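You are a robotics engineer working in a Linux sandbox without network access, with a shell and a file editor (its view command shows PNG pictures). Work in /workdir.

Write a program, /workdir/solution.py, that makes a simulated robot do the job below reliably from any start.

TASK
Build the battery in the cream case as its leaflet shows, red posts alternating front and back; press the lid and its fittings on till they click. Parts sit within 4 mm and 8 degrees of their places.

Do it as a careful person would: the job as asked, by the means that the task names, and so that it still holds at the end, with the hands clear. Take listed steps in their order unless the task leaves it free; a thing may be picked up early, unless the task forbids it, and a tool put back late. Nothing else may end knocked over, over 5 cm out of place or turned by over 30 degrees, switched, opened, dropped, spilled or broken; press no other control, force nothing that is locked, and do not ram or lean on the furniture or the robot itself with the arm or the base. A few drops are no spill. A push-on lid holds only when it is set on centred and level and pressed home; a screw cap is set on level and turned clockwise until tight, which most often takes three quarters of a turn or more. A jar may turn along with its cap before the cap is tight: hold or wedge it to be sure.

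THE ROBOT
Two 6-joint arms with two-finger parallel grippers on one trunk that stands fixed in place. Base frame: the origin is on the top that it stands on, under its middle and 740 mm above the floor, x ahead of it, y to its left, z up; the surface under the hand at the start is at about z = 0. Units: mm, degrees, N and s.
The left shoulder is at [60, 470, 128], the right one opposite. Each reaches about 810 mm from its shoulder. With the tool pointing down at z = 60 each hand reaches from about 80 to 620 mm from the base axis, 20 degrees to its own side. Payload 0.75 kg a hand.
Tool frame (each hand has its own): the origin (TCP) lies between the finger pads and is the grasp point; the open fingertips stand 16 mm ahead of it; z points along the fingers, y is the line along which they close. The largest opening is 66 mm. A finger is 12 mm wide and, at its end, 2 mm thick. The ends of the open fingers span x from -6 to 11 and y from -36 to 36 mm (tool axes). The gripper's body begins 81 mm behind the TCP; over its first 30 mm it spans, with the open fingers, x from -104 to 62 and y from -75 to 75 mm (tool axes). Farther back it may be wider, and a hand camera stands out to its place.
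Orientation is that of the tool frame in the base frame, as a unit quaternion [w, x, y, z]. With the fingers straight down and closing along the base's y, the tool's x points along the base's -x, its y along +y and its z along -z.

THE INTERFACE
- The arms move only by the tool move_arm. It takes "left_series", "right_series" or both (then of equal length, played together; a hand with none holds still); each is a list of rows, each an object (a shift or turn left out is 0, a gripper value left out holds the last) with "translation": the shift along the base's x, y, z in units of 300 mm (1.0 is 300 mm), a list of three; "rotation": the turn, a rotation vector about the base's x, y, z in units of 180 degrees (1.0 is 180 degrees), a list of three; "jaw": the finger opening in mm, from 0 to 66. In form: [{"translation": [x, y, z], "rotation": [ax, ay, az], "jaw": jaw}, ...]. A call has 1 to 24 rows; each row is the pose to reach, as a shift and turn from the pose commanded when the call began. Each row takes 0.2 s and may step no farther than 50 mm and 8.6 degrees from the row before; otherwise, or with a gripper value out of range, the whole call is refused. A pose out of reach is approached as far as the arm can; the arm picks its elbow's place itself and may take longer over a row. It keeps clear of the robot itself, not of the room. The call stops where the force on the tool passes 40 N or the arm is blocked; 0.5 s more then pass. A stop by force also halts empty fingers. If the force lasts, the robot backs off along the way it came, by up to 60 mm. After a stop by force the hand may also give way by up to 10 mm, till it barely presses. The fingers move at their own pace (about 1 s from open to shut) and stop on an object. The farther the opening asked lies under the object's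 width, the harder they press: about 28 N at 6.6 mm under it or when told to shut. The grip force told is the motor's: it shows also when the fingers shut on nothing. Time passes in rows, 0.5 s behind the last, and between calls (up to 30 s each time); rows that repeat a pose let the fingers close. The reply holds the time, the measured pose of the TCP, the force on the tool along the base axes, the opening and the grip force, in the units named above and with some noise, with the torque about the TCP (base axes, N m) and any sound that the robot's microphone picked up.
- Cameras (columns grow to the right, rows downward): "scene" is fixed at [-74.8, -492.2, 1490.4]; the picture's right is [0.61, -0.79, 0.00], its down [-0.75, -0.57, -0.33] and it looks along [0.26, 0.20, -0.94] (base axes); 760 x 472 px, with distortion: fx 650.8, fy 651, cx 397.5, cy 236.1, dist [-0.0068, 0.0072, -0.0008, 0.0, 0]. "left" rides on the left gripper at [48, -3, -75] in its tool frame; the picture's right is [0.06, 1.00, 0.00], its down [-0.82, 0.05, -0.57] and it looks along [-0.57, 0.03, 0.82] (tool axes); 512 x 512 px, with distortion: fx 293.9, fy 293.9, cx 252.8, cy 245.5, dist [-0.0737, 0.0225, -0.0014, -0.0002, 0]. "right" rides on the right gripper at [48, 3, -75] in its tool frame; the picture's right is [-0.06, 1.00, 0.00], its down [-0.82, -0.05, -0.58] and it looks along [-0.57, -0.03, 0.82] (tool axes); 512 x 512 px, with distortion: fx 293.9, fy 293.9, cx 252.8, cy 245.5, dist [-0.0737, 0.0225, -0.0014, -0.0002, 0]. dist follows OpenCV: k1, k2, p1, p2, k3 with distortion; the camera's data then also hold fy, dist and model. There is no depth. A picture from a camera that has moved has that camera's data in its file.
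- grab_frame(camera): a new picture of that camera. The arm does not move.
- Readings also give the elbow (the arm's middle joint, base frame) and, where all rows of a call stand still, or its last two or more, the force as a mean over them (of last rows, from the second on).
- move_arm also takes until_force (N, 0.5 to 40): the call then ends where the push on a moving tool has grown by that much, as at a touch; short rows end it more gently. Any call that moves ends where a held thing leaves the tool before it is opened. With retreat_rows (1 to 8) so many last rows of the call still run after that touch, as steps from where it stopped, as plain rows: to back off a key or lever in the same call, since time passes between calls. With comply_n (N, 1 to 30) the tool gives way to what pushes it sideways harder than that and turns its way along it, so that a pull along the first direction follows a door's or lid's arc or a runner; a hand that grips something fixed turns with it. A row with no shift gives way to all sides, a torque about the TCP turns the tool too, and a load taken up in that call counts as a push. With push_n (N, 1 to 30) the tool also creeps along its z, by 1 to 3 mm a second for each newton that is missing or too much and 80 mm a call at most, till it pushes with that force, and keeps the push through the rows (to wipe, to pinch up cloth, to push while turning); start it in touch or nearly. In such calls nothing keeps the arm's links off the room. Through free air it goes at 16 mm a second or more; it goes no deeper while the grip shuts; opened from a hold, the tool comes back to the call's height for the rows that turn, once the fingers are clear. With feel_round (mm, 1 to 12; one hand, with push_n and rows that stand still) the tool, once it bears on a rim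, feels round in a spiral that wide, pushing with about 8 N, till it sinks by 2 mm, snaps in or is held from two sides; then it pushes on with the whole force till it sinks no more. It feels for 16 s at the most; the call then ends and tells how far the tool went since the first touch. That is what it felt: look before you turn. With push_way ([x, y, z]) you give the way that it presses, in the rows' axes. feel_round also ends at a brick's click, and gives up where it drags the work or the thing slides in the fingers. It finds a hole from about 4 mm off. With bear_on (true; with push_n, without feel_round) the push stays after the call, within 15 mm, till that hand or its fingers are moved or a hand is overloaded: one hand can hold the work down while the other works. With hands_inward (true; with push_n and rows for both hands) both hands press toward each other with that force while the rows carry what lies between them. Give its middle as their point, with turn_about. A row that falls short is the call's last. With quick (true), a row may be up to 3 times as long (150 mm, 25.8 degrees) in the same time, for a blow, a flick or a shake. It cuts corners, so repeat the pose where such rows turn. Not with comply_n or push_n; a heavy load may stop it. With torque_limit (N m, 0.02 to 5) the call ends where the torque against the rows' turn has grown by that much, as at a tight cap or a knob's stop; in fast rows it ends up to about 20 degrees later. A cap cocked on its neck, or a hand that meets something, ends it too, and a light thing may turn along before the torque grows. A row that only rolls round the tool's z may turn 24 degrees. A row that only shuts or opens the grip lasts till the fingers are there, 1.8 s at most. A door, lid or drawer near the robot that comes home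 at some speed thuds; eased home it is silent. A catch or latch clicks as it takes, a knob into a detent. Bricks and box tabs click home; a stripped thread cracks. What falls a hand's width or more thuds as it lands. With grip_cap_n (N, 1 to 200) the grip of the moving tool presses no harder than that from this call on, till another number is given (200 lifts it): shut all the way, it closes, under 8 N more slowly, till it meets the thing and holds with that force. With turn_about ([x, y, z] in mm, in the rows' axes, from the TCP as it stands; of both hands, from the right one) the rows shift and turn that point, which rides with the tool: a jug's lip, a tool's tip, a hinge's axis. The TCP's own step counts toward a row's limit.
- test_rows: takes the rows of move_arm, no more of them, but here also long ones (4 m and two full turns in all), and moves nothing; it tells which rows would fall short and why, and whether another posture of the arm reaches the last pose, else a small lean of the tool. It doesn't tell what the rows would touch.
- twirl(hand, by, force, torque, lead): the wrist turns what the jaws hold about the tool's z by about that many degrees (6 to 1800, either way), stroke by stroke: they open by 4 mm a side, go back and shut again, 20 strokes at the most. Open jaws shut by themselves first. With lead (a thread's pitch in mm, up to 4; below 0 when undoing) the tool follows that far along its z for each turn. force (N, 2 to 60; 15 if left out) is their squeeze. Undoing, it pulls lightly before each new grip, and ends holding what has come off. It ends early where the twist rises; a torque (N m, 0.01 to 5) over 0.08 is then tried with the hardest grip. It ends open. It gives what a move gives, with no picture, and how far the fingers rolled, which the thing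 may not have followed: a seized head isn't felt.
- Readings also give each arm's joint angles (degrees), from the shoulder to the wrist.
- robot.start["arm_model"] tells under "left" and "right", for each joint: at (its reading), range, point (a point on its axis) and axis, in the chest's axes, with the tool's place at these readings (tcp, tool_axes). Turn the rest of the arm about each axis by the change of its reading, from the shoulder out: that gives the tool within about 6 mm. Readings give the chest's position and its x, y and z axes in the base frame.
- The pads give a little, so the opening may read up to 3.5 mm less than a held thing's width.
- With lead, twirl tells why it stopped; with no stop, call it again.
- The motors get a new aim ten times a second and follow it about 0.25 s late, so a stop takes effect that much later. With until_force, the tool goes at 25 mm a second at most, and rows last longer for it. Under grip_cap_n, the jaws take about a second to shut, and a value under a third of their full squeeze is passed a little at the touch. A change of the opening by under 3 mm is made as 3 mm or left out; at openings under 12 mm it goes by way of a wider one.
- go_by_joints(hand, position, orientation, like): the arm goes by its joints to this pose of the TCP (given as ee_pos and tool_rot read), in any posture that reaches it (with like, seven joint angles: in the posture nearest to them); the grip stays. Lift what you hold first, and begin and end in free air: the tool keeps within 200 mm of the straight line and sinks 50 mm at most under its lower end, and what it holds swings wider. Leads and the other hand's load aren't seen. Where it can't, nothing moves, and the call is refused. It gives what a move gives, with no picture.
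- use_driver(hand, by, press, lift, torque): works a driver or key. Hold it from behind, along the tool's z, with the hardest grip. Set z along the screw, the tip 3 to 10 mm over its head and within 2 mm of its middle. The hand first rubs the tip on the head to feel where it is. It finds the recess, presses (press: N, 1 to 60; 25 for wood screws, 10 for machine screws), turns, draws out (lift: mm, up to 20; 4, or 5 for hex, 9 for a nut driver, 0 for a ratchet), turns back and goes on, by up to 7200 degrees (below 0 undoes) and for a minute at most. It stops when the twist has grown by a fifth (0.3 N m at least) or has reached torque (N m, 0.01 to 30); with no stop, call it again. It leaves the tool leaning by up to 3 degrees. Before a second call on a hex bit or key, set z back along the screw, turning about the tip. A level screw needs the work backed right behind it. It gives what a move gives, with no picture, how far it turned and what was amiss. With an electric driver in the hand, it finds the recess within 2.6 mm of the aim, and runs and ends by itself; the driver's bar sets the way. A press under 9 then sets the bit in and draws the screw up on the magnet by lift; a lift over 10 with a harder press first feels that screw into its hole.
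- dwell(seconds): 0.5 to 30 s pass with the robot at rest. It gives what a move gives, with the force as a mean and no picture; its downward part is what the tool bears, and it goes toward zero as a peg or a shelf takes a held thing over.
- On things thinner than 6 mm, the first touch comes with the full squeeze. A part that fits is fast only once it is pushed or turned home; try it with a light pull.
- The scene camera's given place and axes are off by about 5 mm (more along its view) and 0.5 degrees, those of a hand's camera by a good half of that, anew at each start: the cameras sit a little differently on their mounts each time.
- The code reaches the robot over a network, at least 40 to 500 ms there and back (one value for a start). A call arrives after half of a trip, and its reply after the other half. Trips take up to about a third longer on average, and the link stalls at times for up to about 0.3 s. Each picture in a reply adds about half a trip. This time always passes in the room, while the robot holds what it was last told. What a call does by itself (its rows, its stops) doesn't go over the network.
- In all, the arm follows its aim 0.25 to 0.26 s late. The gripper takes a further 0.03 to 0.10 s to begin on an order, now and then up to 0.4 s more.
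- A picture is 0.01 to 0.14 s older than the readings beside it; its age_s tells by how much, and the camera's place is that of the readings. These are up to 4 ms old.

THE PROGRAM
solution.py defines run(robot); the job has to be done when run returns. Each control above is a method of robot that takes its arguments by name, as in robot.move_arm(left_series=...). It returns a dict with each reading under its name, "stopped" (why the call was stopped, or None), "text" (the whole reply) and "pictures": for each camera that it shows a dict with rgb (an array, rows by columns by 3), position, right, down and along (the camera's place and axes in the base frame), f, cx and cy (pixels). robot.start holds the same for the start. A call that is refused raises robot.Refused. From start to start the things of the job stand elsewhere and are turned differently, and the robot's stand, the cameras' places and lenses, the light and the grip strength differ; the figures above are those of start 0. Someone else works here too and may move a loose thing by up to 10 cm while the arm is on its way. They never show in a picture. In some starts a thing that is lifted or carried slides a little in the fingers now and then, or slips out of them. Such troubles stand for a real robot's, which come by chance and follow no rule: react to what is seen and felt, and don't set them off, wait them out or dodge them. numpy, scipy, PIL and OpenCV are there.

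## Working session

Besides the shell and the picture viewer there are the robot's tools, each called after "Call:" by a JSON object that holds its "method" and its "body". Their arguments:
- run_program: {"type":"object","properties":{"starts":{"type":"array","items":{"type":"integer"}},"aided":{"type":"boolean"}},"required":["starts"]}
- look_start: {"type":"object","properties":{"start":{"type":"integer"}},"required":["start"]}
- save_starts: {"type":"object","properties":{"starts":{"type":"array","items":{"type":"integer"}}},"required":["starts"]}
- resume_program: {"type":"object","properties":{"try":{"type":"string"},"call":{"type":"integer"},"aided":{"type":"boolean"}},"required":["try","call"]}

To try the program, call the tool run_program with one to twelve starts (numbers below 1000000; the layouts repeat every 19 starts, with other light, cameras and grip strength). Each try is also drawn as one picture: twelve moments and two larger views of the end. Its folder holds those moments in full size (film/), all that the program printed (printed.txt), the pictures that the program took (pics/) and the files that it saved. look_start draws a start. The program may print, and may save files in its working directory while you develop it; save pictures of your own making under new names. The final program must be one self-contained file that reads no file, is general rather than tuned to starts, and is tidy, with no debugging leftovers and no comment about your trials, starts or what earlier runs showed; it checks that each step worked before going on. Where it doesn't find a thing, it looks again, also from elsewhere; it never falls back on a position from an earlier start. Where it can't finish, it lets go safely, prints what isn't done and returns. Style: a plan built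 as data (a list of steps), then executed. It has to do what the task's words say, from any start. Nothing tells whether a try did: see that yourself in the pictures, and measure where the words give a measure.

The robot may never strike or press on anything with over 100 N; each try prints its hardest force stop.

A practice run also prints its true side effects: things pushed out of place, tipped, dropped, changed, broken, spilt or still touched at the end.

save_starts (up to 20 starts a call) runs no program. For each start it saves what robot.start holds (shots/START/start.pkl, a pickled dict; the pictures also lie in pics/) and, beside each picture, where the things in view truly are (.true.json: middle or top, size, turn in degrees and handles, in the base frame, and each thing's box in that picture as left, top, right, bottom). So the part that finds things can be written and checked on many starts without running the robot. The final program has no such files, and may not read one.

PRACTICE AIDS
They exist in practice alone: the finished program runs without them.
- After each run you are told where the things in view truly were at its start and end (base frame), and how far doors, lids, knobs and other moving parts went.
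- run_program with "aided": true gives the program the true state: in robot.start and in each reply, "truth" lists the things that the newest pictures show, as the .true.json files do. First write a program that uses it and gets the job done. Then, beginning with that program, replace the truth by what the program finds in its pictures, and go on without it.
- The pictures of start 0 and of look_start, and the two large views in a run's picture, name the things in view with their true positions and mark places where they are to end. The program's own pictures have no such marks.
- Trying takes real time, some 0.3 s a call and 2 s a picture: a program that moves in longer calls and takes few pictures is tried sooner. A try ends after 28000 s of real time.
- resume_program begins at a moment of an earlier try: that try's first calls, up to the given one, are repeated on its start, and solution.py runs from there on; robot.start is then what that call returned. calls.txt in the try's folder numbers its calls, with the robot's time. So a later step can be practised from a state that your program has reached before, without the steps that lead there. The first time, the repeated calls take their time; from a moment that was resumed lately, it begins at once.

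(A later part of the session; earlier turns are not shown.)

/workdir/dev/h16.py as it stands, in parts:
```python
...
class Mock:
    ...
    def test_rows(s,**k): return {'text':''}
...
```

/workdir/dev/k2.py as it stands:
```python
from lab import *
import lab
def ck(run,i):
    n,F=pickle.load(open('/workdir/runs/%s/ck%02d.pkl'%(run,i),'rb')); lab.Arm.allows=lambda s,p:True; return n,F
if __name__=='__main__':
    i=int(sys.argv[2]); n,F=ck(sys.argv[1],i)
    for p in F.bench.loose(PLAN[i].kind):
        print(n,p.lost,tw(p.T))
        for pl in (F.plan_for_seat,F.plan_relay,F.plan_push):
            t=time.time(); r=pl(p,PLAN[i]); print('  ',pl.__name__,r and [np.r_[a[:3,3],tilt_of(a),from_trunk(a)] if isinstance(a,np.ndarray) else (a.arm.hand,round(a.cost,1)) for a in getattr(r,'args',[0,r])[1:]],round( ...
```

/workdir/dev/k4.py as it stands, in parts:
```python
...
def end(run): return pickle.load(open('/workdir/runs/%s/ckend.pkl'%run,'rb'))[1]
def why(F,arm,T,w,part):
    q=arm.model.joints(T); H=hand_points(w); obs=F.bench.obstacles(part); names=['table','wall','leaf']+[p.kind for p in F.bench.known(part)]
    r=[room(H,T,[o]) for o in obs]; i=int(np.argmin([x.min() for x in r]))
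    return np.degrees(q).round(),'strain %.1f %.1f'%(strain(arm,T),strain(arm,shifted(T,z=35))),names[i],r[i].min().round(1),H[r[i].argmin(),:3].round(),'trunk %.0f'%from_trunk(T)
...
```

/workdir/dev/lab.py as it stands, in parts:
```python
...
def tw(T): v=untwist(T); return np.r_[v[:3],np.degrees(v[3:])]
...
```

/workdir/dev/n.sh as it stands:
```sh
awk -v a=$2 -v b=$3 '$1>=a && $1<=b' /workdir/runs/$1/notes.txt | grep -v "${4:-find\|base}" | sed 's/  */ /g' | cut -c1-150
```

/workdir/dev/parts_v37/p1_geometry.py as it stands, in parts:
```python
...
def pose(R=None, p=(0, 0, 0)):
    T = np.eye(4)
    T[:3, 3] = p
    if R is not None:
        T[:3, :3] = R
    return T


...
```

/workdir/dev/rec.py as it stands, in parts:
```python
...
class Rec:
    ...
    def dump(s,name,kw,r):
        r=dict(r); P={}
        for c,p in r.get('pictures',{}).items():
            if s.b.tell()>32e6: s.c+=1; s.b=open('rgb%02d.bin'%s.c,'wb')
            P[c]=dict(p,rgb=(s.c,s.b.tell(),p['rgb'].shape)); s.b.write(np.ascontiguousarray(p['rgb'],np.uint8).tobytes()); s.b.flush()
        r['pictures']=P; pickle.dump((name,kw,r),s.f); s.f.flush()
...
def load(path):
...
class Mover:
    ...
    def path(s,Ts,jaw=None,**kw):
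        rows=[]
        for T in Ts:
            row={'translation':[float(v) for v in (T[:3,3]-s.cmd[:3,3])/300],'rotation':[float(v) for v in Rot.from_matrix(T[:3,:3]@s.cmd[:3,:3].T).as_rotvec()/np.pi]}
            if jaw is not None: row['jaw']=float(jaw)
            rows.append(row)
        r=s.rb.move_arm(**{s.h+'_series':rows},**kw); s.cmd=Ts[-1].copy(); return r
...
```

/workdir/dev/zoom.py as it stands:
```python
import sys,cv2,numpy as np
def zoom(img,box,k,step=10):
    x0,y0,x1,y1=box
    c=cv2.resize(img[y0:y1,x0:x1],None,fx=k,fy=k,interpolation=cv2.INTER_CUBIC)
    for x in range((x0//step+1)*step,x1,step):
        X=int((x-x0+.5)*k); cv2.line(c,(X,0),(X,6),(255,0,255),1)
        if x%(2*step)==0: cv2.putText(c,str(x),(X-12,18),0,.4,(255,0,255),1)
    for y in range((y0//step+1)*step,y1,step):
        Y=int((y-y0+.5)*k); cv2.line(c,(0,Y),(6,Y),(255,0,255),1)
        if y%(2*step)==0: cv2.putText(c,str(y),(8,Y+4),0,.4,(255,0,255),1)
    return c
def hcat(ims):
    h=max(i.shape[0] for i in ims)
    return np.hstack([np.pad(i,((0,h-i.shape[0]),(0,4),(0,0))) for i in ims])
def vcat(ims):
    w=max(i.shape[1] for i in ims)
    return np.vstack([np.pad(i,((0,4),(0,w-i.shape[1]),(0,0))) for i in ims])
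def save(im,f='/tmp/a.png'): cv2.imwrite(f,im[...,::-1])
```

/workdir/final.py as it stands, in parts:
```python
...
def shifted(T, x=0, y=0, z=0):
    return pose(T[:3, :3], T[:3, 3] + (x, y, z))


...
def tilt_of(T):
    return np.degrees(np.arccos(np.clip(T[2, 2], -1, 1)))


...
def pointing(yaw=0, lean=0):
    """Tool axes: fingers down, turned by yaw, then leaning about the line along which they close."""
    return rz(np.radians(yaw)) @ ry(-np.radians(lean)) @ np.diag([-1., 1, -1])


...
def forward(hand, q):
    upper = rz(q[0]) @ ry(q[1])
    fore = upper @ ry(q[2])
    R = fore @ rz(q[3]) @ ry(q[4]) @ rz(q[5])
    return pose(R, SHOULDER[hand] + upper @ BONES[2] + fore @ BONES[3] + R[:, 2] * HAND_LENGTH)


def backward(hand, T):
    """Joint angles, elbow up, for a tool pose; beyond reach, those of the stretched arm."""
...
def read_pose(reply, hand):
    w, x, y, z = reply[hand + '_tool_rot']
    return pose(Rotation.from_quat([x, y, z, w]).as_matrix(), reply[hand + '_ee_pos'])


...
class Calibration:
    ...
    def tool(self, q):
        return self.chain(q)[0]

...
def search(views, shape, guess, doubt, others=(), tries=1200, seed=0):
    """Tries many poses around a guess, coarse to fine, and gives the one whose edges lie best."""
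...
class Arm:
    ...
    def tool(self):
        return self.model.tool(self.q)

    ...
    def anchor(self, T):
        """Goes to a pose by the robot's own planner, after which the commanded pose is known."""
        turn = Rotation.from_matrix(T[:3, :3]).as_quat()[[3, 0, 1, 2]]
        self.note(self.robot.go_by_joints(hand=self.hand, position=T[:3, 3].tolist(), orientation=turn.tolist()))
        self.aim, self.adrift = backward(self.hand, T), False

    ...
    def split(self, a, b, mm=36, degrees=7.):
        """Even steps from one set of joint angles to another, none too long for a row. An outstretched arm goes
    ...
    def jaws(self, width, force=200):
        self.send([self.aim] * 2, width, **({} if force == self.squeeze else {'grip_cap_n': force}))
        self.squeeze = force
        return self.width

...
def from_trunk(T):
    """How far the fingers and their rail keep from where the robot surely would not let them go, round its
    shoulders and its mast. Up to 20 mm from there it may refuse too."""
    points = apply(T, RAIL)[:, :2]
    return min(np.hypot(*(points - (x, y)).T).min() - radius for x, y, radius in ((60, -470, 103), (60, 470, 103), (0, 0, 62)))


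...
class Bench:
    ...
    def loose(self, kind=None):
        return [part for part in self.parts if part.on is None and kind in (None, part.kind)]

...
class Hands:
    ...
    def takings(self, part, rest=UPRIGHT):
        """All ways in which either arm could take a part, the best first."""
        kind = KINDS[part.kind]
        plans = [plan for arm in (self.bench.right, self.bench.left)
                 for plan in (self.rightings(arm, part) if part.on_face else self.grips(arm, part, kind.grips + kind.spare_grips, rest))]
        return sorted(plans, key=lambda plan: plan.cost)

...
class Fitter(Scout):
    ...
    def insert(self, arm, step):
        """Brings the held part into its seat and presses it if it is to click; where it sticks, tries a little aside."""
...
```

View /tmp/a.png

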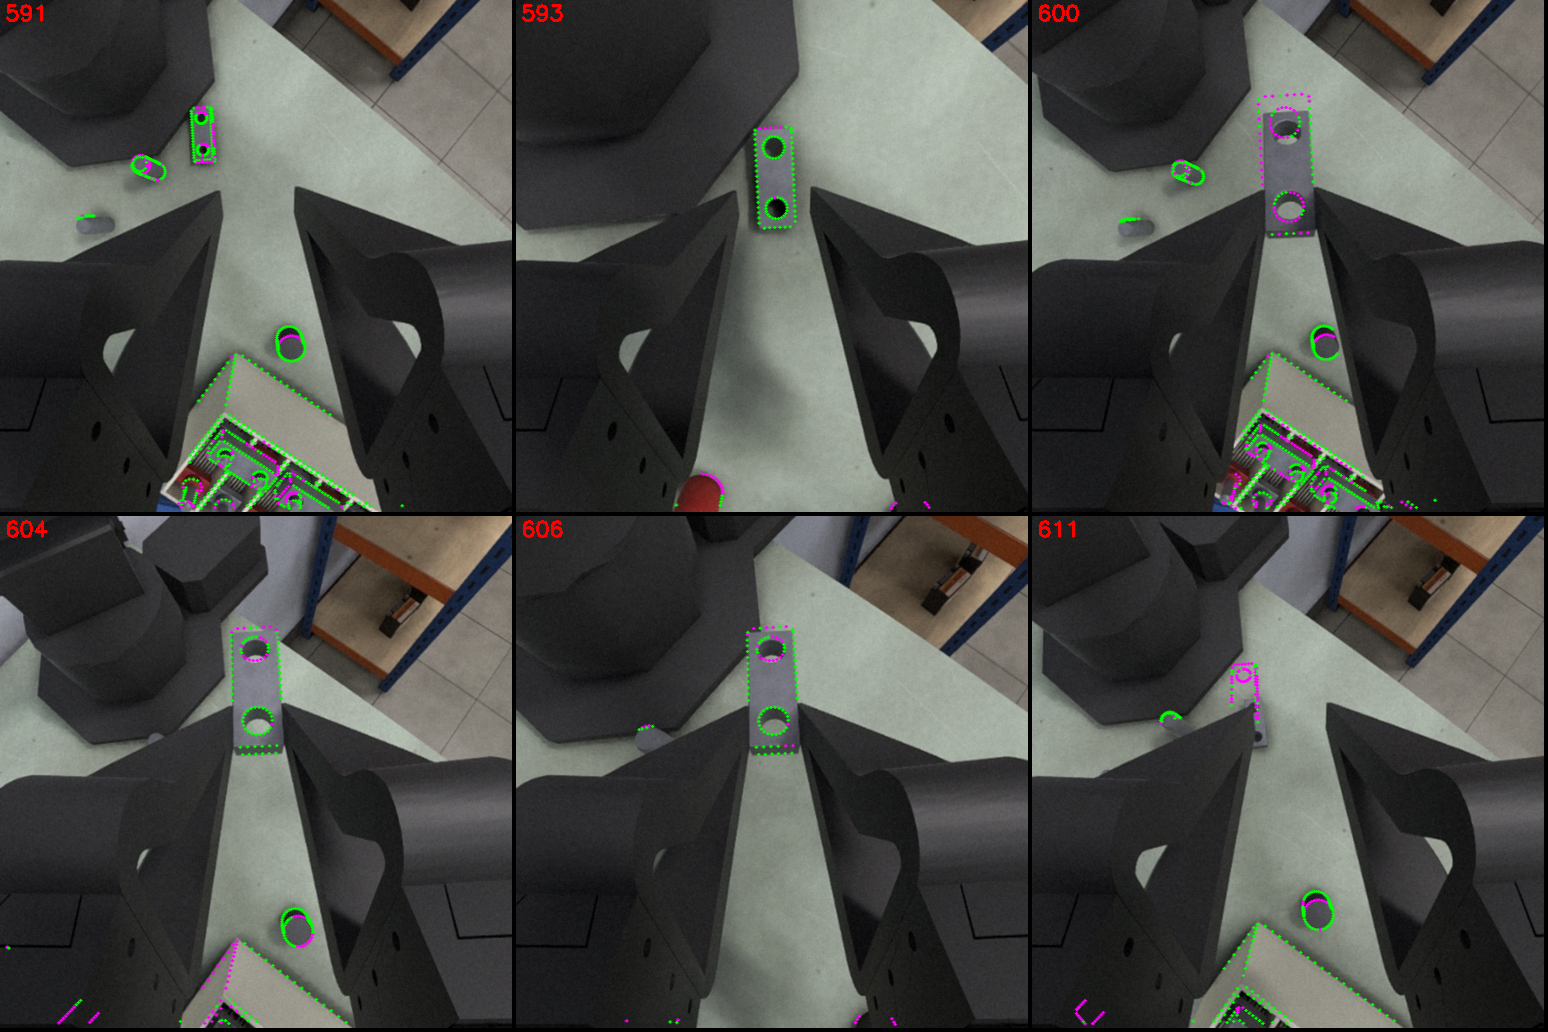

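```bash
cd /workdir/dev; cat show.py | head -30; cat > q6.py <<'E'
from k4 import *
from k2 import ck
from rec import load
L=load('/workdir/runs/037_start42/log.pkl')
n,F=ck('037_start42',9); arm=F.bench.right; p=min(F.bench.loose('link'),key=lambda p:p.T[0,3])
for i in (596,605,607):
    q=backward('right',read_pose(L[i][2],'right')); T=arm.model.tool(q)
    for d in (0,10,20,30,40): print(i,d,round(tilt_of(T)),*why(F,arm,shifted(T,0,-.39*d,-d),17,p))
F=end('037_start42'); p=F.bench.loose('pillar')[0]; arm=F.bench.right; print(tw(p.T),p.lost,len(p.tried))
k=KINDS['pillar']; G=F.takings(p); print(len(G),[(round(g.cost,1),round(from_trunk(p.T@g.hold)),round(tilt_of(g.hold))) for g in G[:12]])
import collections
print(collections.Counter(x['text'][-110:][:60] for n,k,x in L[900:] if n=='test_rows').most_common(5))
print([x['text'][:400] for n,k,x in L[900:] if n=='test_rows'][0])
E
timeout 300 python3 q6.py | sed 's/np.float64//g'; grep -n "relay pillar\|push pillar" ../runs/*start{4,23}/notes.txt | cut -c1-200;  ./n.sh 037_start42 800 1440 "base\|see\|held" | tail -12
```

```text
"""show.py RUN call call ... : pictures with the believed parts drawn"""
from lab import *
from rec import load as _l
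def views(run):
    L=load('/workdir/runs/'+run+'/log.pkl'); R=load('/workdir/runs/'+run+'/views.pkl') if 0 else []
    with open('/workdir/runs/'+run+'/views.pkl','rb') as f:
        while True:
            try: R.append(pickle.load(f))
            except Exception: break
    first=[i for i,(n,k,r) in enumerate(L) if n=='grab_frame' and k['camera']!='scene'][0]; off=R[0][0]-first; out={}
    for n,h,T,eye,w,m,parts in R:
        r=L[n-off][2]; p=r['pictures'][h]; v=View(p,T); v.mask_fingers(eye,w,m); v.hand=h; v.parts=parts; v.truth=r.get('truth'); v.eye=eye; v.picture=p; out[n]=v
    return out
if __name__=='__main__':
    V=views(sys.argv[1]); ims=[]; k=float(os.environ.get('K',1)); plain=os.environ.get('PLAIN')
    for c in map(int,sys.argv[2:]):
        n=min(V,key=lambda n:abs(n-c)); v=V[n]
        items=[(KINDS[kd].shape,T) for kd,T,lost,on,held in v.parts if T is not None and not lost and np.linalg.norm(T[:3,3]-v.T[:3,3])<420]
        im=draw(v,items,k,crop=False) if items and not plain else cv2.resize(np.array(v.rgb),None,fx=k,fy=k)
        im=np.ascontiguousarray(im); cv2.putText(im,str(n),(5,20),0,.7,(255,0,0),2); ims.append(im)
    per=int(os.environ.get('PER',3)); save(vcat([hcat(ims[i:i+per]) for i in range(0,len(ims),per)]))
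596 0 150 [ 63.  -3. 146.  16.  65.  16.] strain 0.0 0.0 table 1.2 [ -3. -10.  16.] trunk 17
596 10 150 [ 63.  -1. 147.  16.  62.  15.] strain 0.0 0.0 table -8.8 [ -3. -10.  16.] trunk 13
596 20 150 [ 63.   0. 148.  16.  60.  14.] strain 0.1 0.0 table -18.8 [ -3. -10.  16.] trunk 9
596 30 150 [ 62.   2. 149.  16.  57.  13.] strain 0.1 0.0 table -28.8 [ -3. -10.  16.] trunk 5
596 40 150 [ 62.   5. 150.  17.  54.  12.] strain 0.1 0.1 table -38.8 [ -3. -10.  16.] trunk 1
605 0 135 [ 63.   1. 129.  18.  93.  18.] strain 0.0 0.0 link -4.4 [-112.   -8. -124.] trunk 48
605 10 135 [ 62.   2. 130.  18.  90.  17.] strain 0.0 0.0 case -7.2 [-112.    8. -124.] trunk 44
605 20 135 [ 62.   3. 132.  18.  88.  16.] strain 0.0 0.0 case -7.6 [-112.    8. -124.] trunk 40
605 30 135 [ 61.   4. 133.  18.  86.  15.] strain 0.0 0.0 case -16.0 [-112.    8. -140.] trunk 36
605 40 135 [ 61.   5. 134.  18.  84.  14.] strain 0.0 0.0 case -15.0 [-112.    8. -140.] trunk 33
607 0 137 [ 62.   0. 130.  19.  90.  18.] strain 0.0 0.0 link -3.8 [-112.   -8. -124.] trunk 49
607 10 137 [ 62.   1. 132.  19.  88.  17.] strain 0.0 0.0 case -7.0 [-112.    8. -124.] trunk 46
607 20 137 [ 62.   2. 133.  19.  86.  16.] strain 0.0 0.0 case -8.0 [-112.    8. -124.] trunk 42
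607 30 137 [ 61.   3. 134.  18.  83.  15.] strain 0.0 0.0 case -15.5 [-112.    8. -140.] trunk 38
607 40 137 [ 61.   4. 136.  18.  81.  14.] strain 0.0 0.0 case -14.1 [-112.    8. -140.] trunk 34
[ 116.81 -364.82   -0.25   -0.39    0.01   -0.  ] False 0
17 [((2.7), 15, 150), ((2.8), 15, 150), ((4.3), 7, 150), ((4.4), 6, 150), ((4.5), 6, 150), ((4.6), 6, 150), ((6.1), 7, 140), ((6.2), 6, 140), ((6.5), 14, 140), ((7.0), 6, 140), ((7.4), 5, 140), ((7.4), 0, 140)]
[('ches the last pose from here; it does with the tool turned b', 56), ('aches the last pose from here; it does with the tool turned ', 50), ('eaches the last pose from here; it does with the tool turned', 47), ("uld meet the robot's body; short by 12.0 mm and 0.0 degrees;", 44), ("uld meet the robot's body; short by 24.0 mm and 0.0 degrees;", 32)]
right hand would fall short: row 22, 23, 24 (row 22: the arm would meet the robot's body; short by 24.0 mm and 0.0 degrees; another posture of the arm reaches the last pose)
../runs/036_start23/notes.txt:315: 708  909   push pillar [ 116.11 -364.73   -0.64   -0.12   -0.02   -0.  ] [  79.62 -353.62   17.83] [ 114.62 -353.62   17.83] 142.30155366912356
../runs/036_start23/notes.txt:336: 750  969   push pillar [ 122.44 -368.5     7.42   20.69   87.66  -20.95] [ 114.98 -354.71   18.95] [ 159.69 -377.09   18.95] 153.58442127992473
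../runs/036_start23/notes.txt:339: 764 1005   relay pillar [ 166.11 -381.17    7.51   18.92   88.22  -19.09] right 15 130 [ 344. -312.    0.    0.    0.   90.]
../runs/036_start23/notes.txt:359: 790 1042   relay pillar [ 163.05 -383.16    7.64   20.74   88.11  -20.79] right 15 130 [ 408. -456.    0.   -0.   -0.  -90.]
 807 1158 sunk 4.8 [-1.7, -2.3, 0.0]
 809 1160 lowered 0.52 [-0.12 1.12 -0.31 0.19 0.5 -0.18] [0.2, 1.4, 3.1] None
 813 1164 inspect 0.36 44 [ 0.61 -0.58 -0.13 0.15 0.09 -0. ]
 815 1167 inspect 0.55 122 [ 0.8 0.62 0.12 -0.02 -0.44 -0. ]
 815 1167 STEP 12 pillar on cell 6 cpu 180
1081 1167 TROUBLE pillar on cell 6 no pillar can be gripped where it lies
1432 1396 TROUBLE pillar on cell 6 no pillar can be gripped where it lies
1434 1559 END cpu 410
```

```bash
cd /workdir/dev; sed -n 95,150p parts/p1_geometry.py; cat > q7.py <<'E'
from lab import *
import glob,re
from rec import load
S=[]
for r in sorted(glob.glob('/workdir/runs/0[23][0-9]_*')):
    try: L=load(r+'/log.pkl')
    except Exception as e: continue
    C={'left':None,'right':None}; W={}
    for n,k,x in L:
        for h in C:
            if x.get(h+'_width') is not None: W[h]=x[h+'_width']
        if n=='go_by_joints':
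            o=k['orientation']; C[k['hand']]=pose(Rotation.from_quat([*o[1:],o[0]]).as_matrix(),k['position'])
        if n in('move_arm','test_rows'):
            h='left' if 'left_series' in k else 'right'
            if C[h] is None: continue
            P=[pose(Rotation.from_rotvec(np.array(w['rotation'])*np.pi).as_matrix()@C[h][:3,:3],C[h][:3,3]+300*np.array(w['translation'])) for w in (k[h+'_series'] if n=='test_rows' else k[h+'_series'][-1:])]
            if n=='move_arm': C[h]=None if x.get('stopped') or 'out of reach' in x['text'] else P[-1]
            else:
                m=re.search(r"\(row (\d+): the arm would meet the robot's body",x['text'])
                if m: i=int(m.group(1))-1; S+=[(h,P[i],0,W.get(h),r[-12:])]+[(h,P[i-1],1,W.get(h),r[-12:])]*(i>0)
                elif 'would fall short' not in x['text']: S+=[(h,T,1,W.get(h),r[-12:]) for T in P[-4:]]
pickle.dump(S,open('/tmp/S.pkl','wb')); print(len(S),sum(s[2]==0 for s in S))
E
timeout 550 python3 q7.py
```

```text
    """Tool axes: fingers down, turned by yaw, then leaning about the line along which they close."""
    return rz(np.radians(yaw)) @ ry(-np.radians(lean)) @ np.diag([-1., 1, -1])


# ---------------------------------------------------------------- the arms' kinematics

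SHOULDER = {'left': np.array([60, 470, 128.]), 'right': np.array([60, -470, 128.])}
BONES = [(0, 0, 0), (0, 0, 0), (59.55, 0, 300), (0, 0, 300), (0, 0, 0), (0, 0, 0)]
HINGES = [rz, ry, ry, rz, ry, rz]
AXES = (2, 1, 1, 2, 1, 2)
SOFTNESS = np.radians([.25, .28, .28, .6, .6, 0])  # turn of each joint under 1 N m
HAND_LENGTH = 199.75
LOWEST = np.radians([-170, -100, 48, -100, 15, -171])
HIGHEST = np.radians([170, 67, 170, 100, 123, 171])


def forward(hand, q):
    upper = rz(q[0]) @ ry(q[1])
    fore = upper @ ry(q[2])
    R = fore @ rz(q[3]) @ ry(q[4]) @ rz(q[5])
    return pose(R, SHOULDER[hand] + upper @ BONES[2] + fore @ BONES[3] + R[:, 2] * HAND_LENGTH)


def backward(hand, T):
    """Joint angles, elbow up, for a tool pose; beyond reach, those of the stretched arm."""
    wrist = T[:3, 3] - HAND_LENGTH * T[:3, 2] - SHOULDER[hand]
    a, b, crank = np.hypot(BONES[2][0], BONES[2][2]), BONES[3][2], np.arctan2(BONES[2][0], BONES[2][2])
    bend = np.arccos(np.clip((wrist @ wrist - a * a - b * b) / (2 * a * b), -1, 1))
    q0 = np.arctan2(wrist[1], wrist[0])
    q1 = np.arctan2(np.hypot(*wrist[:2]), wrist[2]) - np.arctan2(b * np.sin(bend), a + b * np.cos(bend)) - crank
    M = (rz(q0) @ ry(q1 + bend + crank)).T @ T[:3, :3]
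    return np.array([q0, q1, bend + crank, np.arctan2(M[1, 2], M[0, 2]),
                     np.arccos(np.clip(M[2, 2], -1, 1)), np.arctan2(M[2, 1], -M[2, 0])])


def read_pose(reply, hand):
    w, x, y, z = reply[hand + '_tool_rot']
    return pose(Rotation.from_quat([x, y, z, w]).as_matrix(), reply[hand + '_ee_pos'])


def camera_pose(picture):
    u, _, vt = np.linalg.svd(np.array([picture['right'], picture['down'], picture['along']], float).T)
    return pose(u @ vt, picture['position'])


class Calibration:
    """Where tool and camera truly are: a small rigid error before each joint and in the camera's mount."""

    def __init__(self, hand, start):
        self.hand = hand
        self.mount = inv(read_pose(start, hand)) @ camera_pose(start['pictures'][hand])
        self.forget()

    def forget(self):
        prior = np.tile([.3, .3, .3, .1, .1, .1], (7, 1))
        prior[0, :5] = 3, 3, 1.5, .3, .3
6872 674
```

```bash
cd /workdir/dev; cat > q8.py <<'E'
from lab import *
S=pickle.load(open('/tmp/S.pkl','rb'))
S=[s for s in S if s[0]=='right' and np.hypot(*(s[1][:2,3]-(60,-470)))<200]
print(len(S),sum(s[2]==0 for s in S), sorted({round(s[3]) for s in S}))
from scipy.optimize import differential_evolution as de
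Ts=np.array([s[1] for s in S]); ok=np.array([s[2] for s in S]); W=np.array([s[3] for s in S])
zs=np.linspace(16,-130,25)
def model(x,ret=False):
    R,H,r0,r1,r2,w0,w1,x0=x
    rad=np.interp(-zs,(-16,40,85),(r0,r1,r2)); hw=np.interp(-zs,(-16,40,85),(w0,w0,w1))
    P=np.concatenate([np.c_[0*zs+x0,s*hw,zs] for s in (-1,0,1)]); rr=np.tile(rad,3)
    X=np.einsum('nij,pj->npi',Ts[:,:3,:3],P)+Ts[:,None,:3,3]
    dr=np.hypot(X[...,0]-60,X[...,1]+470)-R; dz=X[...,2]-H
    d=(np.where(dz>0,np.hypot(dr.clip(0),dz),dr)-rr).min(1)
    if ret: return d
    return (np.where(ok,-d,d).clip(0)**1.2).sum()
r=de(model,[(60,130),(10,250),(0,50),(0,60),(0,70),(0,50),(0,80),(-10,10)],maxiter=60,popsize=10,seed=1,tol=1e-3,polish=False); print(r.x.round(1),r.fun)
d=model(r.x,True); print(np.percentile(d[ok==1],[0,1,5,25]).round(1),np.percentile(d[ok==0],[75,95,99,100]).round(1))
f=np.array([from_trunk(T) for T in Ts]); print(np.percentile(f[ok==1],[0,1,5,25]).round(1),np.percentile(f[ok==0],[75,95,99,100]).round(1))
rr=np.hypot(Ts[:,0,3]-60,Ts[:,1,3]+470)
for i in np.argsort(rr+1000*(ok==0))[:400:16]:
    T=Ts[i]; u=np.r_[T[:2,3]-(60,-470),0]/rr[i]; print(S[i][4],round(rr[i]),round(T[2,3]),'radial in tool',(u@T[:3,:3]).round(2),'tilt',round(tilt_of(T)),W[i],round(d[i]))
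E
timeout 550 python3 q8.py
```

```text
1632 532 [25, 26, 27, 28, 29, 30, 31, 32, 37, 40, 56, 57, 65, 66]
[ 93.5 119.2  22.6  42.2  44.8  25.1  58.8   1.4] 295.0105539965177
[-6.  -5.3 -0.   4.8] [-5.5  0.9  5.3 10.5]
[ 3.6  6.  11.8 17.3] [ 9.  12.9 18.8 21.8]
/037_start42 121 42 radial in tool [-0.82  0.09 -0.56] tilt 142 65.6 -6
/037_start42 124 69 radial in tool [-0.9   0.04 -0.44] tilt 145 65.6 -1
/027_start13 127 28 radial in tool [-0.89  0.32 -0.33] tilt 160 65.5 -2
/037_start44 131 36 radial in tool [-0.94 -0.06 -0.33] tilt 160 65.9 7
/037_start42 131 70 radial in tool [-0.81  0.04 -0.59] tilt 143 65.6 4
/037_start42 132 70 radial in tool [-0.82 -0.09 -0.56] tilt 146 65.6 5
/037_start42 132 69 radial in tool [-0.82  0.25 -0.52] tilt 144 65.6 2
/037_start42 132 70 radial in tool [-0.82 -0.09 -0.56] tilt 146 65.6 5
/037_start42 132 69 radial in tool [-0.82  0.25 -0.52] tilt 144 65.6 2
/036_start23 132 37 radial in tool [-0.93  0.   -0.37] tilt 153 65.9 9
/037_start42 134 71 radial in tool [-0.82  0.15 -0.56] tilt 145 65.6 6
/037_start42 135 72 radial in tool [ 0.66 -0.48 -0.58] tilt 144 65.6 0
/037_start42 135 71 radial in tool [-0.77 -0.22 -0.6 ] tilt 143 65.6 5
/037_start42 136 72 radial in tool [ 0.6  -0.39 -0.7 ] tilt 136 65.6 2
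/037_start42 137 88 radial in tool [-0.82 -0.32 -0.47] tilt 151 65.6 5
/037_start42 137 87 radial in tool [-0.9   0.03 -0.44] tilt 145 65.6 12
/037_start42 137 87 radial in tool [-0.73 -0.32 -0.61] tilt 141 65.6 4
/037_start42 137 87 radial in tool [-0.73 -0.32 -0.61] tilt 141 65.6 4
/037_start42 139 70 radial in tool [-0.68  0.46 -0.57] tilt 144 65.6 2
/037_start42 139 87 radial in tool [-0.61 -0.32 -0.73] tilt 131 65.6 4
/037_start42 139 87 radial in tool [-0.82 -0.23 -0.53] tilt 143 65.6 9
/037_start42 141 90 radial in tool [-0.86  0.17 -0.49] tilt 150 65.6 13
/037_start42 141 90 radial in tool [-0.86  0.17 -0.49] tilt 150 65.6 13
/037_start42 141 94 radial in tool [ 0.61 -0.62 -0.5 ] tilt 139 65.6 3
/037_start42 141 91 radial in tool [-0.86  0.16 -0.49] tilt 150 65.6 14
```

```bash
cd /workdir/dev; cat > pr2.py <<'E'
from lab import *
import re
def run(robot):
    arm=Arm(robot,'right'); arm.anchor(pose(pointing(60,-10),(180,-260,230))); out=[]
    def edge(az,z,lean,spin,jaw):
        u=rz(np.radians(az))@(1,0,0); R=pointing(az,lean)@rz(np.radians(spin)); rs=np.r_[230,175,160,np.arange(150,87,-3)]
        o=forward('right',arm.aim)
        rows=[dict(translation=((np.array([60,-470,z])+u*r-R@PADS-o[:3,3])/300).tolist(),rotation=(Rotation.from_matrix(R@o[:3,:3].T).as_rotvec()/np.pi).tolist(),**({'jaw':jaw} if jaw is not None else {})) for r in rs]
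        try: t=robot.test_rows(right_series=rows)['text']
        except robot.Refused as e: return -1
        m=re.search(r"\(row (\d+): (.{20})",t)
        return 0 if not m else int(rs[int(m.group(1))-1])*(1 if 'meet' in m.group(2) else -1)
    for w in (66,20):
        arm.jaws(w)
        for jaw in (None,20,66):
            print('w',w,'jaw',jaw,[edge(62,30,lean,0,jaw) for lean in (0,-15,-30,-45,-60,-75)])
    for az in (0,62,100):
      for z in (7,20,33,60):
        print(az,z,[[edge(az,z,lean,spin,None) for lean in (0,-15,-30,-45,-60,-75)] for spin in (0,90,170)])
E
cat > ../solution.py <<'E'
import sys
sys.path.insert(0,'/workdir/dev')
from pr2 import run
E
```

```text
(no output)
```

Call:
{"method": "run_program", "body": {"starts": [42], "aided": true}}

```text
start 42: the program ran to its end; ended at 47 s after 255 calls; force stops 0; side effects: none; picture: runs/038_start42/film.png
truly, at the start (base frame, mm): empty battery case middle [241.0, -109.0, 46.0], turned 93.0 degrees; plate pack middle [240.0, 232.0, 52.0], turned -95.0 degrees; plate pack middle [180.0, 176.0, 56.0], turned 114.0 degrees; plate pack middle [464.0, 109.0, 52.0], turned -5.0 degrees; plate pack middle [509.0, 209.0, 52.0], turned 59.0 degrees; plate pack middle [154.0, 29.0, 52.0], turned -44.0 degrees; plate pack middle [371.0, 60.0, 60.0], turned -90.0 degrees; cell link middle [125.0, -64.0, 5.0], turned 79.0 degrees; cell link middle [393.0, -543.0, 5.0], turned 119.0 degrees; cell link middle [333.0, -497.0, 5.0], turned -27.0 degrees; cell link middle [64.0, -345.0, 5.0], turned 42.0 degrees; terminal pillar middle [185.0, -369.0, 20.0], turned -127.0 degrees; terminal pillar middle [116.0, -360.0, 20.0], turned 177.0 degrees; blue battery lid middle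 [393.0, -108.0, 20.0], turned -63.0 degrees; yellow vent strip middle [318.0, -258.0, 10.0], turned 175.0 degrees; yellow vent strip middle [402.0, -349.0, 10.0], turned 52.0 degrees
truly, at the end (base frame, mm): empty battery case middle [241.0, -109.0, 46.0], turned 93.0 degrees; plate pack middle [240.0, 232.0, 52.0], turned -95.0 degrees; plate pack middle [180.0, 176.0, 56.0], turned 114.0 degrees; plate pack middle [464.0, 109.0, 52.0], turned -5.0 degrees; plate pack middle [509.0, 209.0, 52.0], turned 59.0 degrees; plate pack middle [154.0, 29.0, 52.0], turned -44.0 degrees; plate pack middle [371.0, 60.0, 60.0], turned -90.0 degrees; cell link middle [125.0, -64.0, 5.0], turned 79.0 degrees; cell link middle [87.0, -160.0, 5.0], turned 63.0 degrees; cell link middle [393.0, -543.0, 5.0], turned 119.0 degrees; cell link middle [333.0, -497.0, 5.0], turned -27.0 degrees; cell link middle [64.0, -345.0, 5.0], turned 42.0 degrees; terminal pillar middle [185.0, -369.0, 20.0], turned -127.0 degrees; terminal pillar middle [116.0, -360.0, 20.0], turned 177.0 degrees; blue battery lid middle [393.0, -108.0, 20.0], turned -63.0 degrees; yellow vent strip middle [318.0, -258.0, 10.0], turned 175.0 degrees
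w 66 jaw None [126, 114, 114, 114, 114, 114]
w 66 jaw 20 [126, 114, 114, 114, 114, 114]
w 66 jaw 66 [126, 114, 114, 114, 114, 114]
w 20 jaw None [129, 117, 114, 114, 117, 114]
w 20 jaw 20 [129, 117, 114, 114, 117, 114]
w 20 jaw 66 [129, 117, 114, 114, 117, 114]
0 7 [[132, 114, 105, 99, 90, 0], [144, 129, 117, 108, 102, 96], [-230, -230, -230, -230, -230, -230]]
0 20 [[132, 114, 111, 105, 102, 99], [144, 129, 117, 114, 111, 108], [-230, -230, -230, -230, -230, -230]]
0 33 [[129, 114, 114, 114, 114, 114], [141, 129, 117, 117, 117, 114], [-230, -230, -230, -230, -230, -230]]
0 60 [[120, 114, 114, 114, 114, 114], [132, 123, 117, 117, 117, 114], [-230, -230, -230, -230, -230, -230]]
62 7 [[132, 117, 105, 99, 90, 0], [144, 129, 117, 111, 105, 96], [150, 117, 108, 99, 90, 0]]
62 20 [[135, 117, 111, 108, 105, 99], [144, 129, 117, 114, 114, 111], [141, 117, 111, 108, 102, 99]]
62 33 [[126, 117, 117, 117, 117, 114], [141, 129, 120, 120, 117, 117], [138, 117, 111, 114, 114, 114]]
62 60 [[120, 117, 117, 117, 117, 114], [132, 123, 120, 120, 117, 117], [123, 114, 114, 114, 114, 114]]
100 7 [[150, 117, 108, 102, 90, 230], [175, 129, 120, 114, 105, 230], [160, 126, 114, 108, 102, 230]]
100 20 [[135, 117, 114, 108, 108, 230], [147, 129, 120, 117, 117, 230], [144, 126, 117, 114, 111, 230]]
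100 33 [[129, 117, 117, 117, 117, 230], [144, 129, 123, 123, 120, 230], [138, 123, 117, 120, 117, 230]]
100 60 [[120, 117, 117, 117, 117, 117], [135, 126, 123, 123, 120, 117], [129, 123, 120, 120, 117, 117]]
```

```bash
cd /workdir/dev; ./n.sh 037_start41 573 690 "base\|see\|held" | cut -c1-130; ./n.sh 037_start38 972 1010 "base\|see" | cut -c1-130
```

```text
 574 915 TROUBLE link from cell 4 to 5 the link slipped out of the fingers
 576 918 anchor jump [ 0.02 0.2 -0.71 -0.21 0.15 -0. ] 917.9
 590 934 find link 0.71 0.75 324 [ 348.7 -374.45 8.32 75.54 54.05 54.59]
 590 934 relay link [ 348.7 -374.45 8.47 75.54 54.05 54.59] right 46 90 [ 387.67 -357.5 8.5 80.93 46.72 46.72]
 593 955 otherwise link 0.56 62 0.82 100 97
 593 955 TROUBLE link from cell 4 to 5 the link has fallen over
 593 955 relay link [ 359.2 -376.99 9.11 62.34 -89.91 -78.91] right 10 90 [ 396.33 -362.5 8.5 52.38 -90.73 -90.73]
 596 968 otherwise link 0.77 83 0.76 79 88
 596 968 confirm link 0.77 83 0.78 83 [ 0.45 -0.08 0.53 -1.56 0.32 0.61]
 598 971 otherwise link 0.74 196 0.78 186 85
 598 971 confirm link 0.74 196 0.71 112 [ 0.05 -0.04 -0. -0.23 -0.16 0.06]
 601 975 otherwise link 0.66 120 0.36 81 89
 601 975 confirm link 0.66 120 0.66 120 [-0.07 -0.02 0.14 -0.58 0.36 -0.26]
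 612 990 otherwise link 0.75 113 0.76 84 89
 612 990 confirm link 0.75 113 0.75 113 [-0.41 0.06 -0.86 0.69 -0.31 -0.3 ]
 612 990 relay link [ 397.88 -361.76 8.72 53.03 -91.21 -91.04] right 46 140 [ 312. -264. 0. -0. -0. -120.]
 615 1000 otherwise link 0 0 0 0 0
 615 1000 confirm link 0 0 0 0 [0. 0. 0. 0. 0. 0.]
 615 1000 TROUBLE link from cell 4 to 5 the link is not where it was
 631 1017 find link 0.7 0.69 447 [ 388.77 -357.2 8.12 79.67 46.36 47.84]
 631 1017 relay link [ 388.77 -357.2 8.29 79.67 46.36 47.84] right 46 130 [ 328. -296. 0. -0. -0. -150.]
 634 1028 otherwise link 0.85 99 0.81 68 86
 634 1028 confirm link 0.85 99 0.85 99 [-1.46 0.44 -0.98 4.79 -0.38 0.03]
 636 1031 otherwise link 0.61 211 0.65 136 89
 636 1031 confirm link 0.61 211 0.43 110 [ 0.71 -0.02 0.07 1.34 -0.3 -0.39]
 643 1040 otherwise link 0.67 118 0.67 73 91
 643 1040 confirm link 0.67 118 0.66 118 [ 0.43 -0.37 0.46 -5.52 -0.06 0.34]
 655 1060 otherwise link 0 0 0 0 90
 655 1060 confirm link 0 0 0 0 [0. 0. 0. 0. 0. 0.]
 655 1060 TROUBLE link from cell 4 to 5 the link is not where it was
 677 1085 find link 0.77 0.83 762 [ 329.42 -296.64 0.11 0.05 0.21 29.94]
 677 1085 direct [ 329.42 -296.64 0.11 0.05 0.21 29.94] 0.3 170
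 680 1096 otherwise link 0.82 118 0.37 105 90
 680 1096 confirm link 0.82 118 0.82 118 [-0.05 0.06 -0.17 -0.08 -0.01 -0.09]
 682 1098 otherwise link 0.76 218 0.3 153 90
 682 1098 confirm link 0.76 218 0.78 101 [ 0.1 0.47 -0.33 -0.06 -0.05 0.13]
 686 1103 otherwise link 0.73 99 0.21 33 90
 686 1103 confirm link 0.73 99 0.73 99 [ 0.22 0.14 0.04 0. -0.13 -0.08]
 973 1221 held 0.49 -> 0.65 [ 2.62 0.05 -3.28 0.01 -0.01 0. ]
 975 1225 held 0.37 -> 0.61 [ 3.35 -0.08 -4.38 -0.01 0.02 -0. ]
 977 1229 held 0.38 -> 0.47 [-0.16 -0.02 0.12 0. 0. 0. ]
 979 1230 held 0.39 -> 0.53 [ 1.27 0.07 -1.63 0. -0. 0. ]
 980 1232 sunk 5.0 [-1.9, -4.5, 0.4]
 982 1233 held 0.38 -> 0.62 [ 0.34 0.46 -0.12 0. -0. 0. ]
 982 1233 lowered 0.62 [-1.14 0.03 9.51 0.89 0.01 -0.22] [3.2, 5.6, 12.0] None
 984 1234 lowered 0.62 [-1.08 0.12 9.46 1.15 -0.17 -0.16] [-0.7, -0.6, 20.2] None
 985 1236 TROUBLE black cap the black cap cannot be seated as it is held
 987 1241 held 0.17 -> 0.86 [-7.35 -0.44 9.07 0. -0.03 0. ]
 993 1248 confirm black cap 0.88 45 0.88 45 [ 0.06 -1.22 0.06 -0. 0.04 0. ]
 993 1248 direct [ 418.72 -627.91 -0.49 -0.3 -0.76 -0.22] 1.0 160
 996 1252 otherwise black cap 0.85 46 0.56 89 90
 996 1252 confirm black cap 0.85 46 0.85 46 [ 0.4 0.05 -0.04 0.06 -0.03 0. ]
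 998 1254 otherwise black cap 0.74 92 0.54 132 178
 998 1254 confirm black cap 0.74 92 0.71 46 [ 0.08 0.22 -0.07 0.02 -0.04 0. ]
1002 1258 otherwise black cap 0.48 45 0.43 70 179
1002 1258 confirm black cap 0.48 45 0.48 45 [-0.14 0.59 -0.31 0.03 -0.04 0. ]
1005 1262 held 0.24 -> 0.82 [-0.42 0.11 -0.48 -0.31 -0.37 -0.12]
1009 1269 held 0.55 -> 0.66 [-0.37 -0.08 0.38 0.01 -0.02 0. ]
```

```bash
cd /workdir/dev; cat crop.py | head -20; ./n.sh 037_start38 960 974 "base\|see" | cut -c1-130; BOTH=1 python3 crop.py 037_start38 "black cap" 971 973 975 979 987; cat parts/p4_shapes.py | sed -n 60,96p
```

```text
"""crop.py RUN kind calls: crops round the held/nearest part of a kind, plain above and drawn below"""
from show import *
V=views(sys.argv[1]); kind=sys.argv[2]; k=float(os.environ.get('K',2)); R=int(os.environ.get('R',75)); A=[];B=[]
for c in map(int,sys.argv[3:]):
    n=min(V,key=lambda n:abs(n-c)); v=V[n]
    P=[(not held,np.linalg.norm(T[:3,3]-apply(v.T@inv(v.eye),(0,0,30))),T) for kd,T,lost,on,held in v.parts if kd==kind and T is not None]; T=min(P,key=lambda p:p[:2])[2]
    u=v.pixels(apply(T,KINDS[kind].middle)).clip(R,511-R).astype(int); sl=np.s_[int((u[1]-R)*k):int((u[1]+R)*k),int((u[0]-R)*k):int((u[0]+R)*k)]
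    im=np.ascontiguousarray(draw(v,[(KINDS[kind].shape,T)],k,crop=False)[sl]); cv2.putText(im,str(n),(5,20),0,.6,(255,255,0),2); B.append(im)
    A.append(cv2.resize(np.array(v.rgb),None,fx=k,fy=k,interpolation=cv2.INTER_CUBIC)[sl])
save(vcat([hcat(A),hcat(B)]) if os.environ.get('BOTH') else hcat(B))
 961 1206 confirm black cap 0.86 48 0.86 48 [ 0.3 0.69 0.07 0.06 -0.04 0. ]
 963 1208 confirm black cap 0.78 93 0.83 46 [-0.02 0.33 -0.08 -0.01 -0.01 -0. ]
 966 1210 confirm black cap 0.71 44 0.71 44 [ 0.31 0.39 -0.5 0.18 -0.1 0. ]
 969 1214 held 0.00 -> 0.86 [-0.95 0.23 -0.38 -0.03 -0.25 -0.02]
 973 1221 held 0.49 -> 0.65 [ 2.62 0.05 -3.28 0.01 -0.01 0. ]


def lid_shape():
    """The red ring is at -x; both rings are at -y."""
    shape = Shape(BLUE)
    shape.box(-89, 89, -44.5, 44.5, 0, 26.9, 5)
    shape.box(-84, 84, -4, 22, 26.9, 39, 5, foot=False)
    shape.cylinder(14, -26, 9, 26.9, 37, 18)
    shape.ring(14, -26, 37, 5.5, 16, -BRIGHT)
    for x in CELL_X:
        shape.ring(x, 9, 39, 5.8, 16, -BRIGHT)
    shape.ring(-70, -POST_Y, 27.2, 13.4, 24, RED)
    shape.ring(-70, -POST_Y, 27.2, 9.6, 20, -RED)
    shape.ring(70, -POST_Y, 27.2, 13.4, 24, -BLUE)
    return shape


def eye_shape():
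    shape = Shape((-.55, .58, -.6))
    shape.cylinder(0, 0, 4.7, 0, 8, 14, top=False, foot=True)
    shape.cylinder(0, 0, 8.3, 8, 17, 30, foot=True)
    return shape


def strip_shape():
    shape = Shape((.4, .25, -.88))
    shape.box(-39, 39, -9, 9, 8, 20, 2.5)
    for x in (-28, 0, 28):
        shape.cylinder(x, 0, 5, 0, 8)
    return shape


def cap_shape(tint, radius):
    shape = Shape(tint)
    shape.cylinder(0, 0, radius, 0, 23, 36, foot=True)
    shape.ring(0, 0, 0, 8.6, 28)
    return shape
```

View /tmp/a.png

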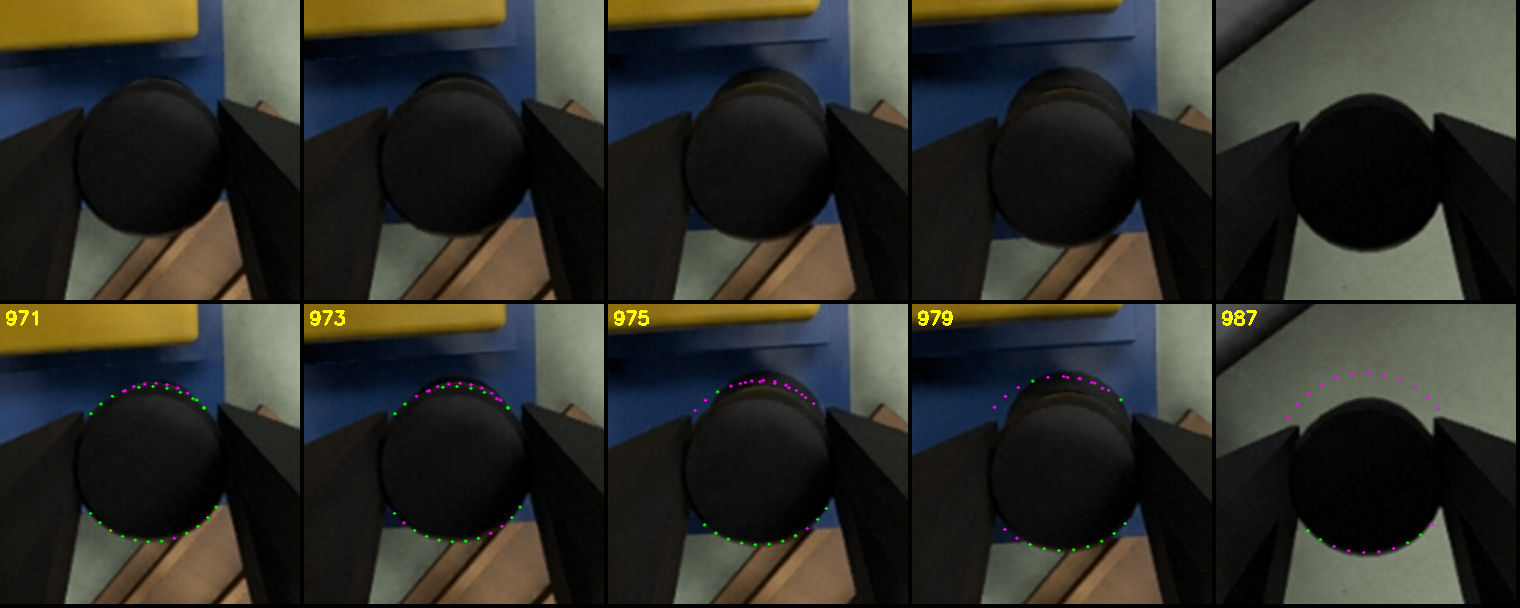

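```bash
cd /workdir/dev; python3 - <<'E'
import glob,re,numpy as np
for f in sorted(glob.glob('/workdir/runs/03[0-7]_*/notes.txt')):
    step=''
    for l in open(f):
        if 'STEP' in l: step=' '.join(l.split()[4:6])
        m=re.search(r'(\d+) +\d+ +held ([\d.]+) -> ([\d.]+) \[(.*)\]',l)
        if m and 'pack' not in step:
            v=np.array(m.group(4).split(),float)
            if np.linalg.norm(v[:3])>2 and float(m.group(2))>.0 and (abs(v[3:]).max()<.1 or np.linalg.norm(v[:3])>3.5): print(f.split('/')[3][2:],m.group(1),step,m.group(2),m.group(3),v.round(1).tolist())
E
```

```text
0_start19 622 pillar on 0.54 0.63 [1.1, 0.1, -2.0, -0.0, 0.0, 0.0]
0_start19 790 red cap 0.48 0.72 [-1.6, -0.2, 2.3, -0.0, 0.0, 0.0]
0_start19 816 black cap 0.37 0.66 [1.3, 0.5, -2.2, -0.0, 0.0, -0.0]
0_start21 757 charge eye 0.46 0.61 [1.3, 0.1, -1.7, -0.0, -0.0, 0.0]
0_start21 773 charge eye 0.41 0.49 [5.2, 0.5, -7.5, 0.0, -0.0, 0.0]
0_start21 779 charge eye 0.32 0.59 [-4.3, -0.1, 6.7, -0.0, -0.0, -0.0]
0_start22 917 red cap 0.28 0.50 [4.8, 0.7, -6.4, -0.0, 0.0, -0.0]
0_start22 947 black cap 0.47 0.54 [-1.4, -0.1, 2.0, 0.0, -0.0, -0.0]
0_start27 839 red cap 0.57 0.80 [-4.0, -0.2, 5.3, -0.0, 0.0, -0.0]
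0_start30 820 red cap 0.48 0.60 [-1.5, 0.0, 2.1, -0.0, -0.0, -0.0]
0_start30 857 black cap 0.40 0.57 [-1.9, 0.1, 2.6, -0.0, -0.0, -0.0]
0_start30 905 black cap 0.34 0.72 [-2.9, 0.2, 6.8, -0.2, 2.2, 0.0]
0_start30 908 black cap 0.46 0.69 [1.6, 0.1, -2.4, -0.0, 0.0, 0.0]
6_start20 743 charge eye 0.39 0.64 [2.5, 0.2, -4.0, -0.0, -0.0, 0.0]
6_start23 1061 black cap 0.46 0.67 [-3.9, 0.2, 4.9, 0.0, 0.0, -0.0]
6_start23 1105 black cap 0.13 0.71 [-2.2, 0.3, 5.0, 0.4, -0.2, 0.0]
6_start23 1117 black cap 0.56 0.69 [2.8, -0.0, -3.8, 0.0, -0.0, 0.0]
6_start26 878 red cap 0.50 0.73 [-3.8, -0.0, 5.0, 0.0, 0.0, -0.0]
6_start28 440 link from 0.27 0.72 [4.7, 0.2, 2.4, 0.3, -22.8, -0.8]
6_start28 815 red cap 0.37 0.59 [-4.2, -0.4, 5.4, 0.0, 0.0, -0.0]
6_start29 737 charge eye 0.42 0.58 [2.2, 0.0, -3.2, 0.0, -0.0, 0.0]
6_start29 750 charge eye 0.33 0.78 [-2.3, -0.1, 3.0, -0.2, 1.4, -0.0]
6_start29 891 red cap 0.54 0.82 [-4.1, 0.0, 5.3, 0.0, 0.0, -0.0]
6_start29 921 black cap 0.55 0.85 [-4.3, -0.0, 5.7, 0.0, 0.0, 0.0]
6_start35 804 red cap 0.56 0.73 [-3.9, 0.1, 4.9, 0.0, 0.0, -0.0]
7_start37 830 black cap 0.57 0.80 [-4.2, -0.1, 5.4, -0.0, 0.0, 0.0]
7_start38 973 black cap 0.49 0.65 [2.6, 0.0, -3.3, 0.0, -0.0, 0.0]
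7_start38 975 black cap 0.37 0.61 [3.4, -0.1, -4.4, -0.0, 0.0, -0.0]
7_start38 979 black cap 0.39 0.53 [1.3, 0.1, -1.6, 0.0, -0.0, 0.0]
7_start38 987 black cap 0.17 0.86 [-7.4, -0.4, 9.1, 0.0, -0.0, 0.0]
7_start39 802 vent strip 0.23 0.68 [-0.7, 0.0, 3.0, -0.0, 0.1, -0.0]
7_start40 587 link from 0.42 0.67 [-0.1, 0.1, 3.1, 0.0, 0.0, -0.0]
7_start40 736 lid cpu 0.14 0.80 [1.2, -0.1, 3.6, -0.2, -1.1, -0.3]
7_start40 738 lid cpu 0.20 0.83 [0.6, 0.0, 3.8, 0.1, -1.8, -0.1]
7_start40 781 charge eye 0.46 0.55 [2.6, -0.1, -3.8, 0.0, 0.0, -0.0]
7_start40 803 charge eye 0.43 0.51 [-1.5, -0.3, 2.9, -0.0, -0.0, -0.0]
7_start41 991 black cap 0.58 0.74 [-4.0, -0.2, 5.3, -0.0, 0.0, -0.0]
7_start42 600 link from 0.27 0.84 [3.9, 0.3, 0.3, 0.1, -17.7, 0.3]
7_start42 606 link from 0.63 0.70 [-1.7, 0.1, 3.0, 0.0, -0.0, -0.0]
7_start44 854 vent strip 0.30 0.73 [0.1, -0.0, 2.5, -0.0, -0.0, 0.0]
7_start44 886 vent strip 0.06 0.77 [1.8, -0.2, 3.6, 0.2, -6.6, 0.3]
7_start46 646 pillar on 0.31 0.70 [0.9, 0.0, -1.9, 0.0, 0.0, -0.0]
7_start51 759 vent strip 0.42 0.53 [-0.7, 0.2, 4.5, -0.0, 0.0, 0.2]
7_start51 866 black cap 0.59 0.79 [-4.5, -0.4, 5.6, -0.0, 0.0, 0.0]
7_start55 796 red cap 0.22 0.61 [-0.4, 0.1, 3.3, 0.0, 0.0, -0.0]
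7_start55 809 red cap 0.44 0.57 [3.8, -0.1, -5.6, 0.0, 0.0, -0.0]
7_start55 830 black cap 0.16 0.77 [-1.3, -0.2, 3.5, -0.2, -0.5, -0.0]
7_start68 885 red cap 0.52 0.70 [-1.4, -0.0, 1.8, -0.0, 0.0, 0.0]
7_start68 915 black cap 0.56 0.72 [-1.8, -0.2, 2.3, -0.0, 0.0, 0.0]
```

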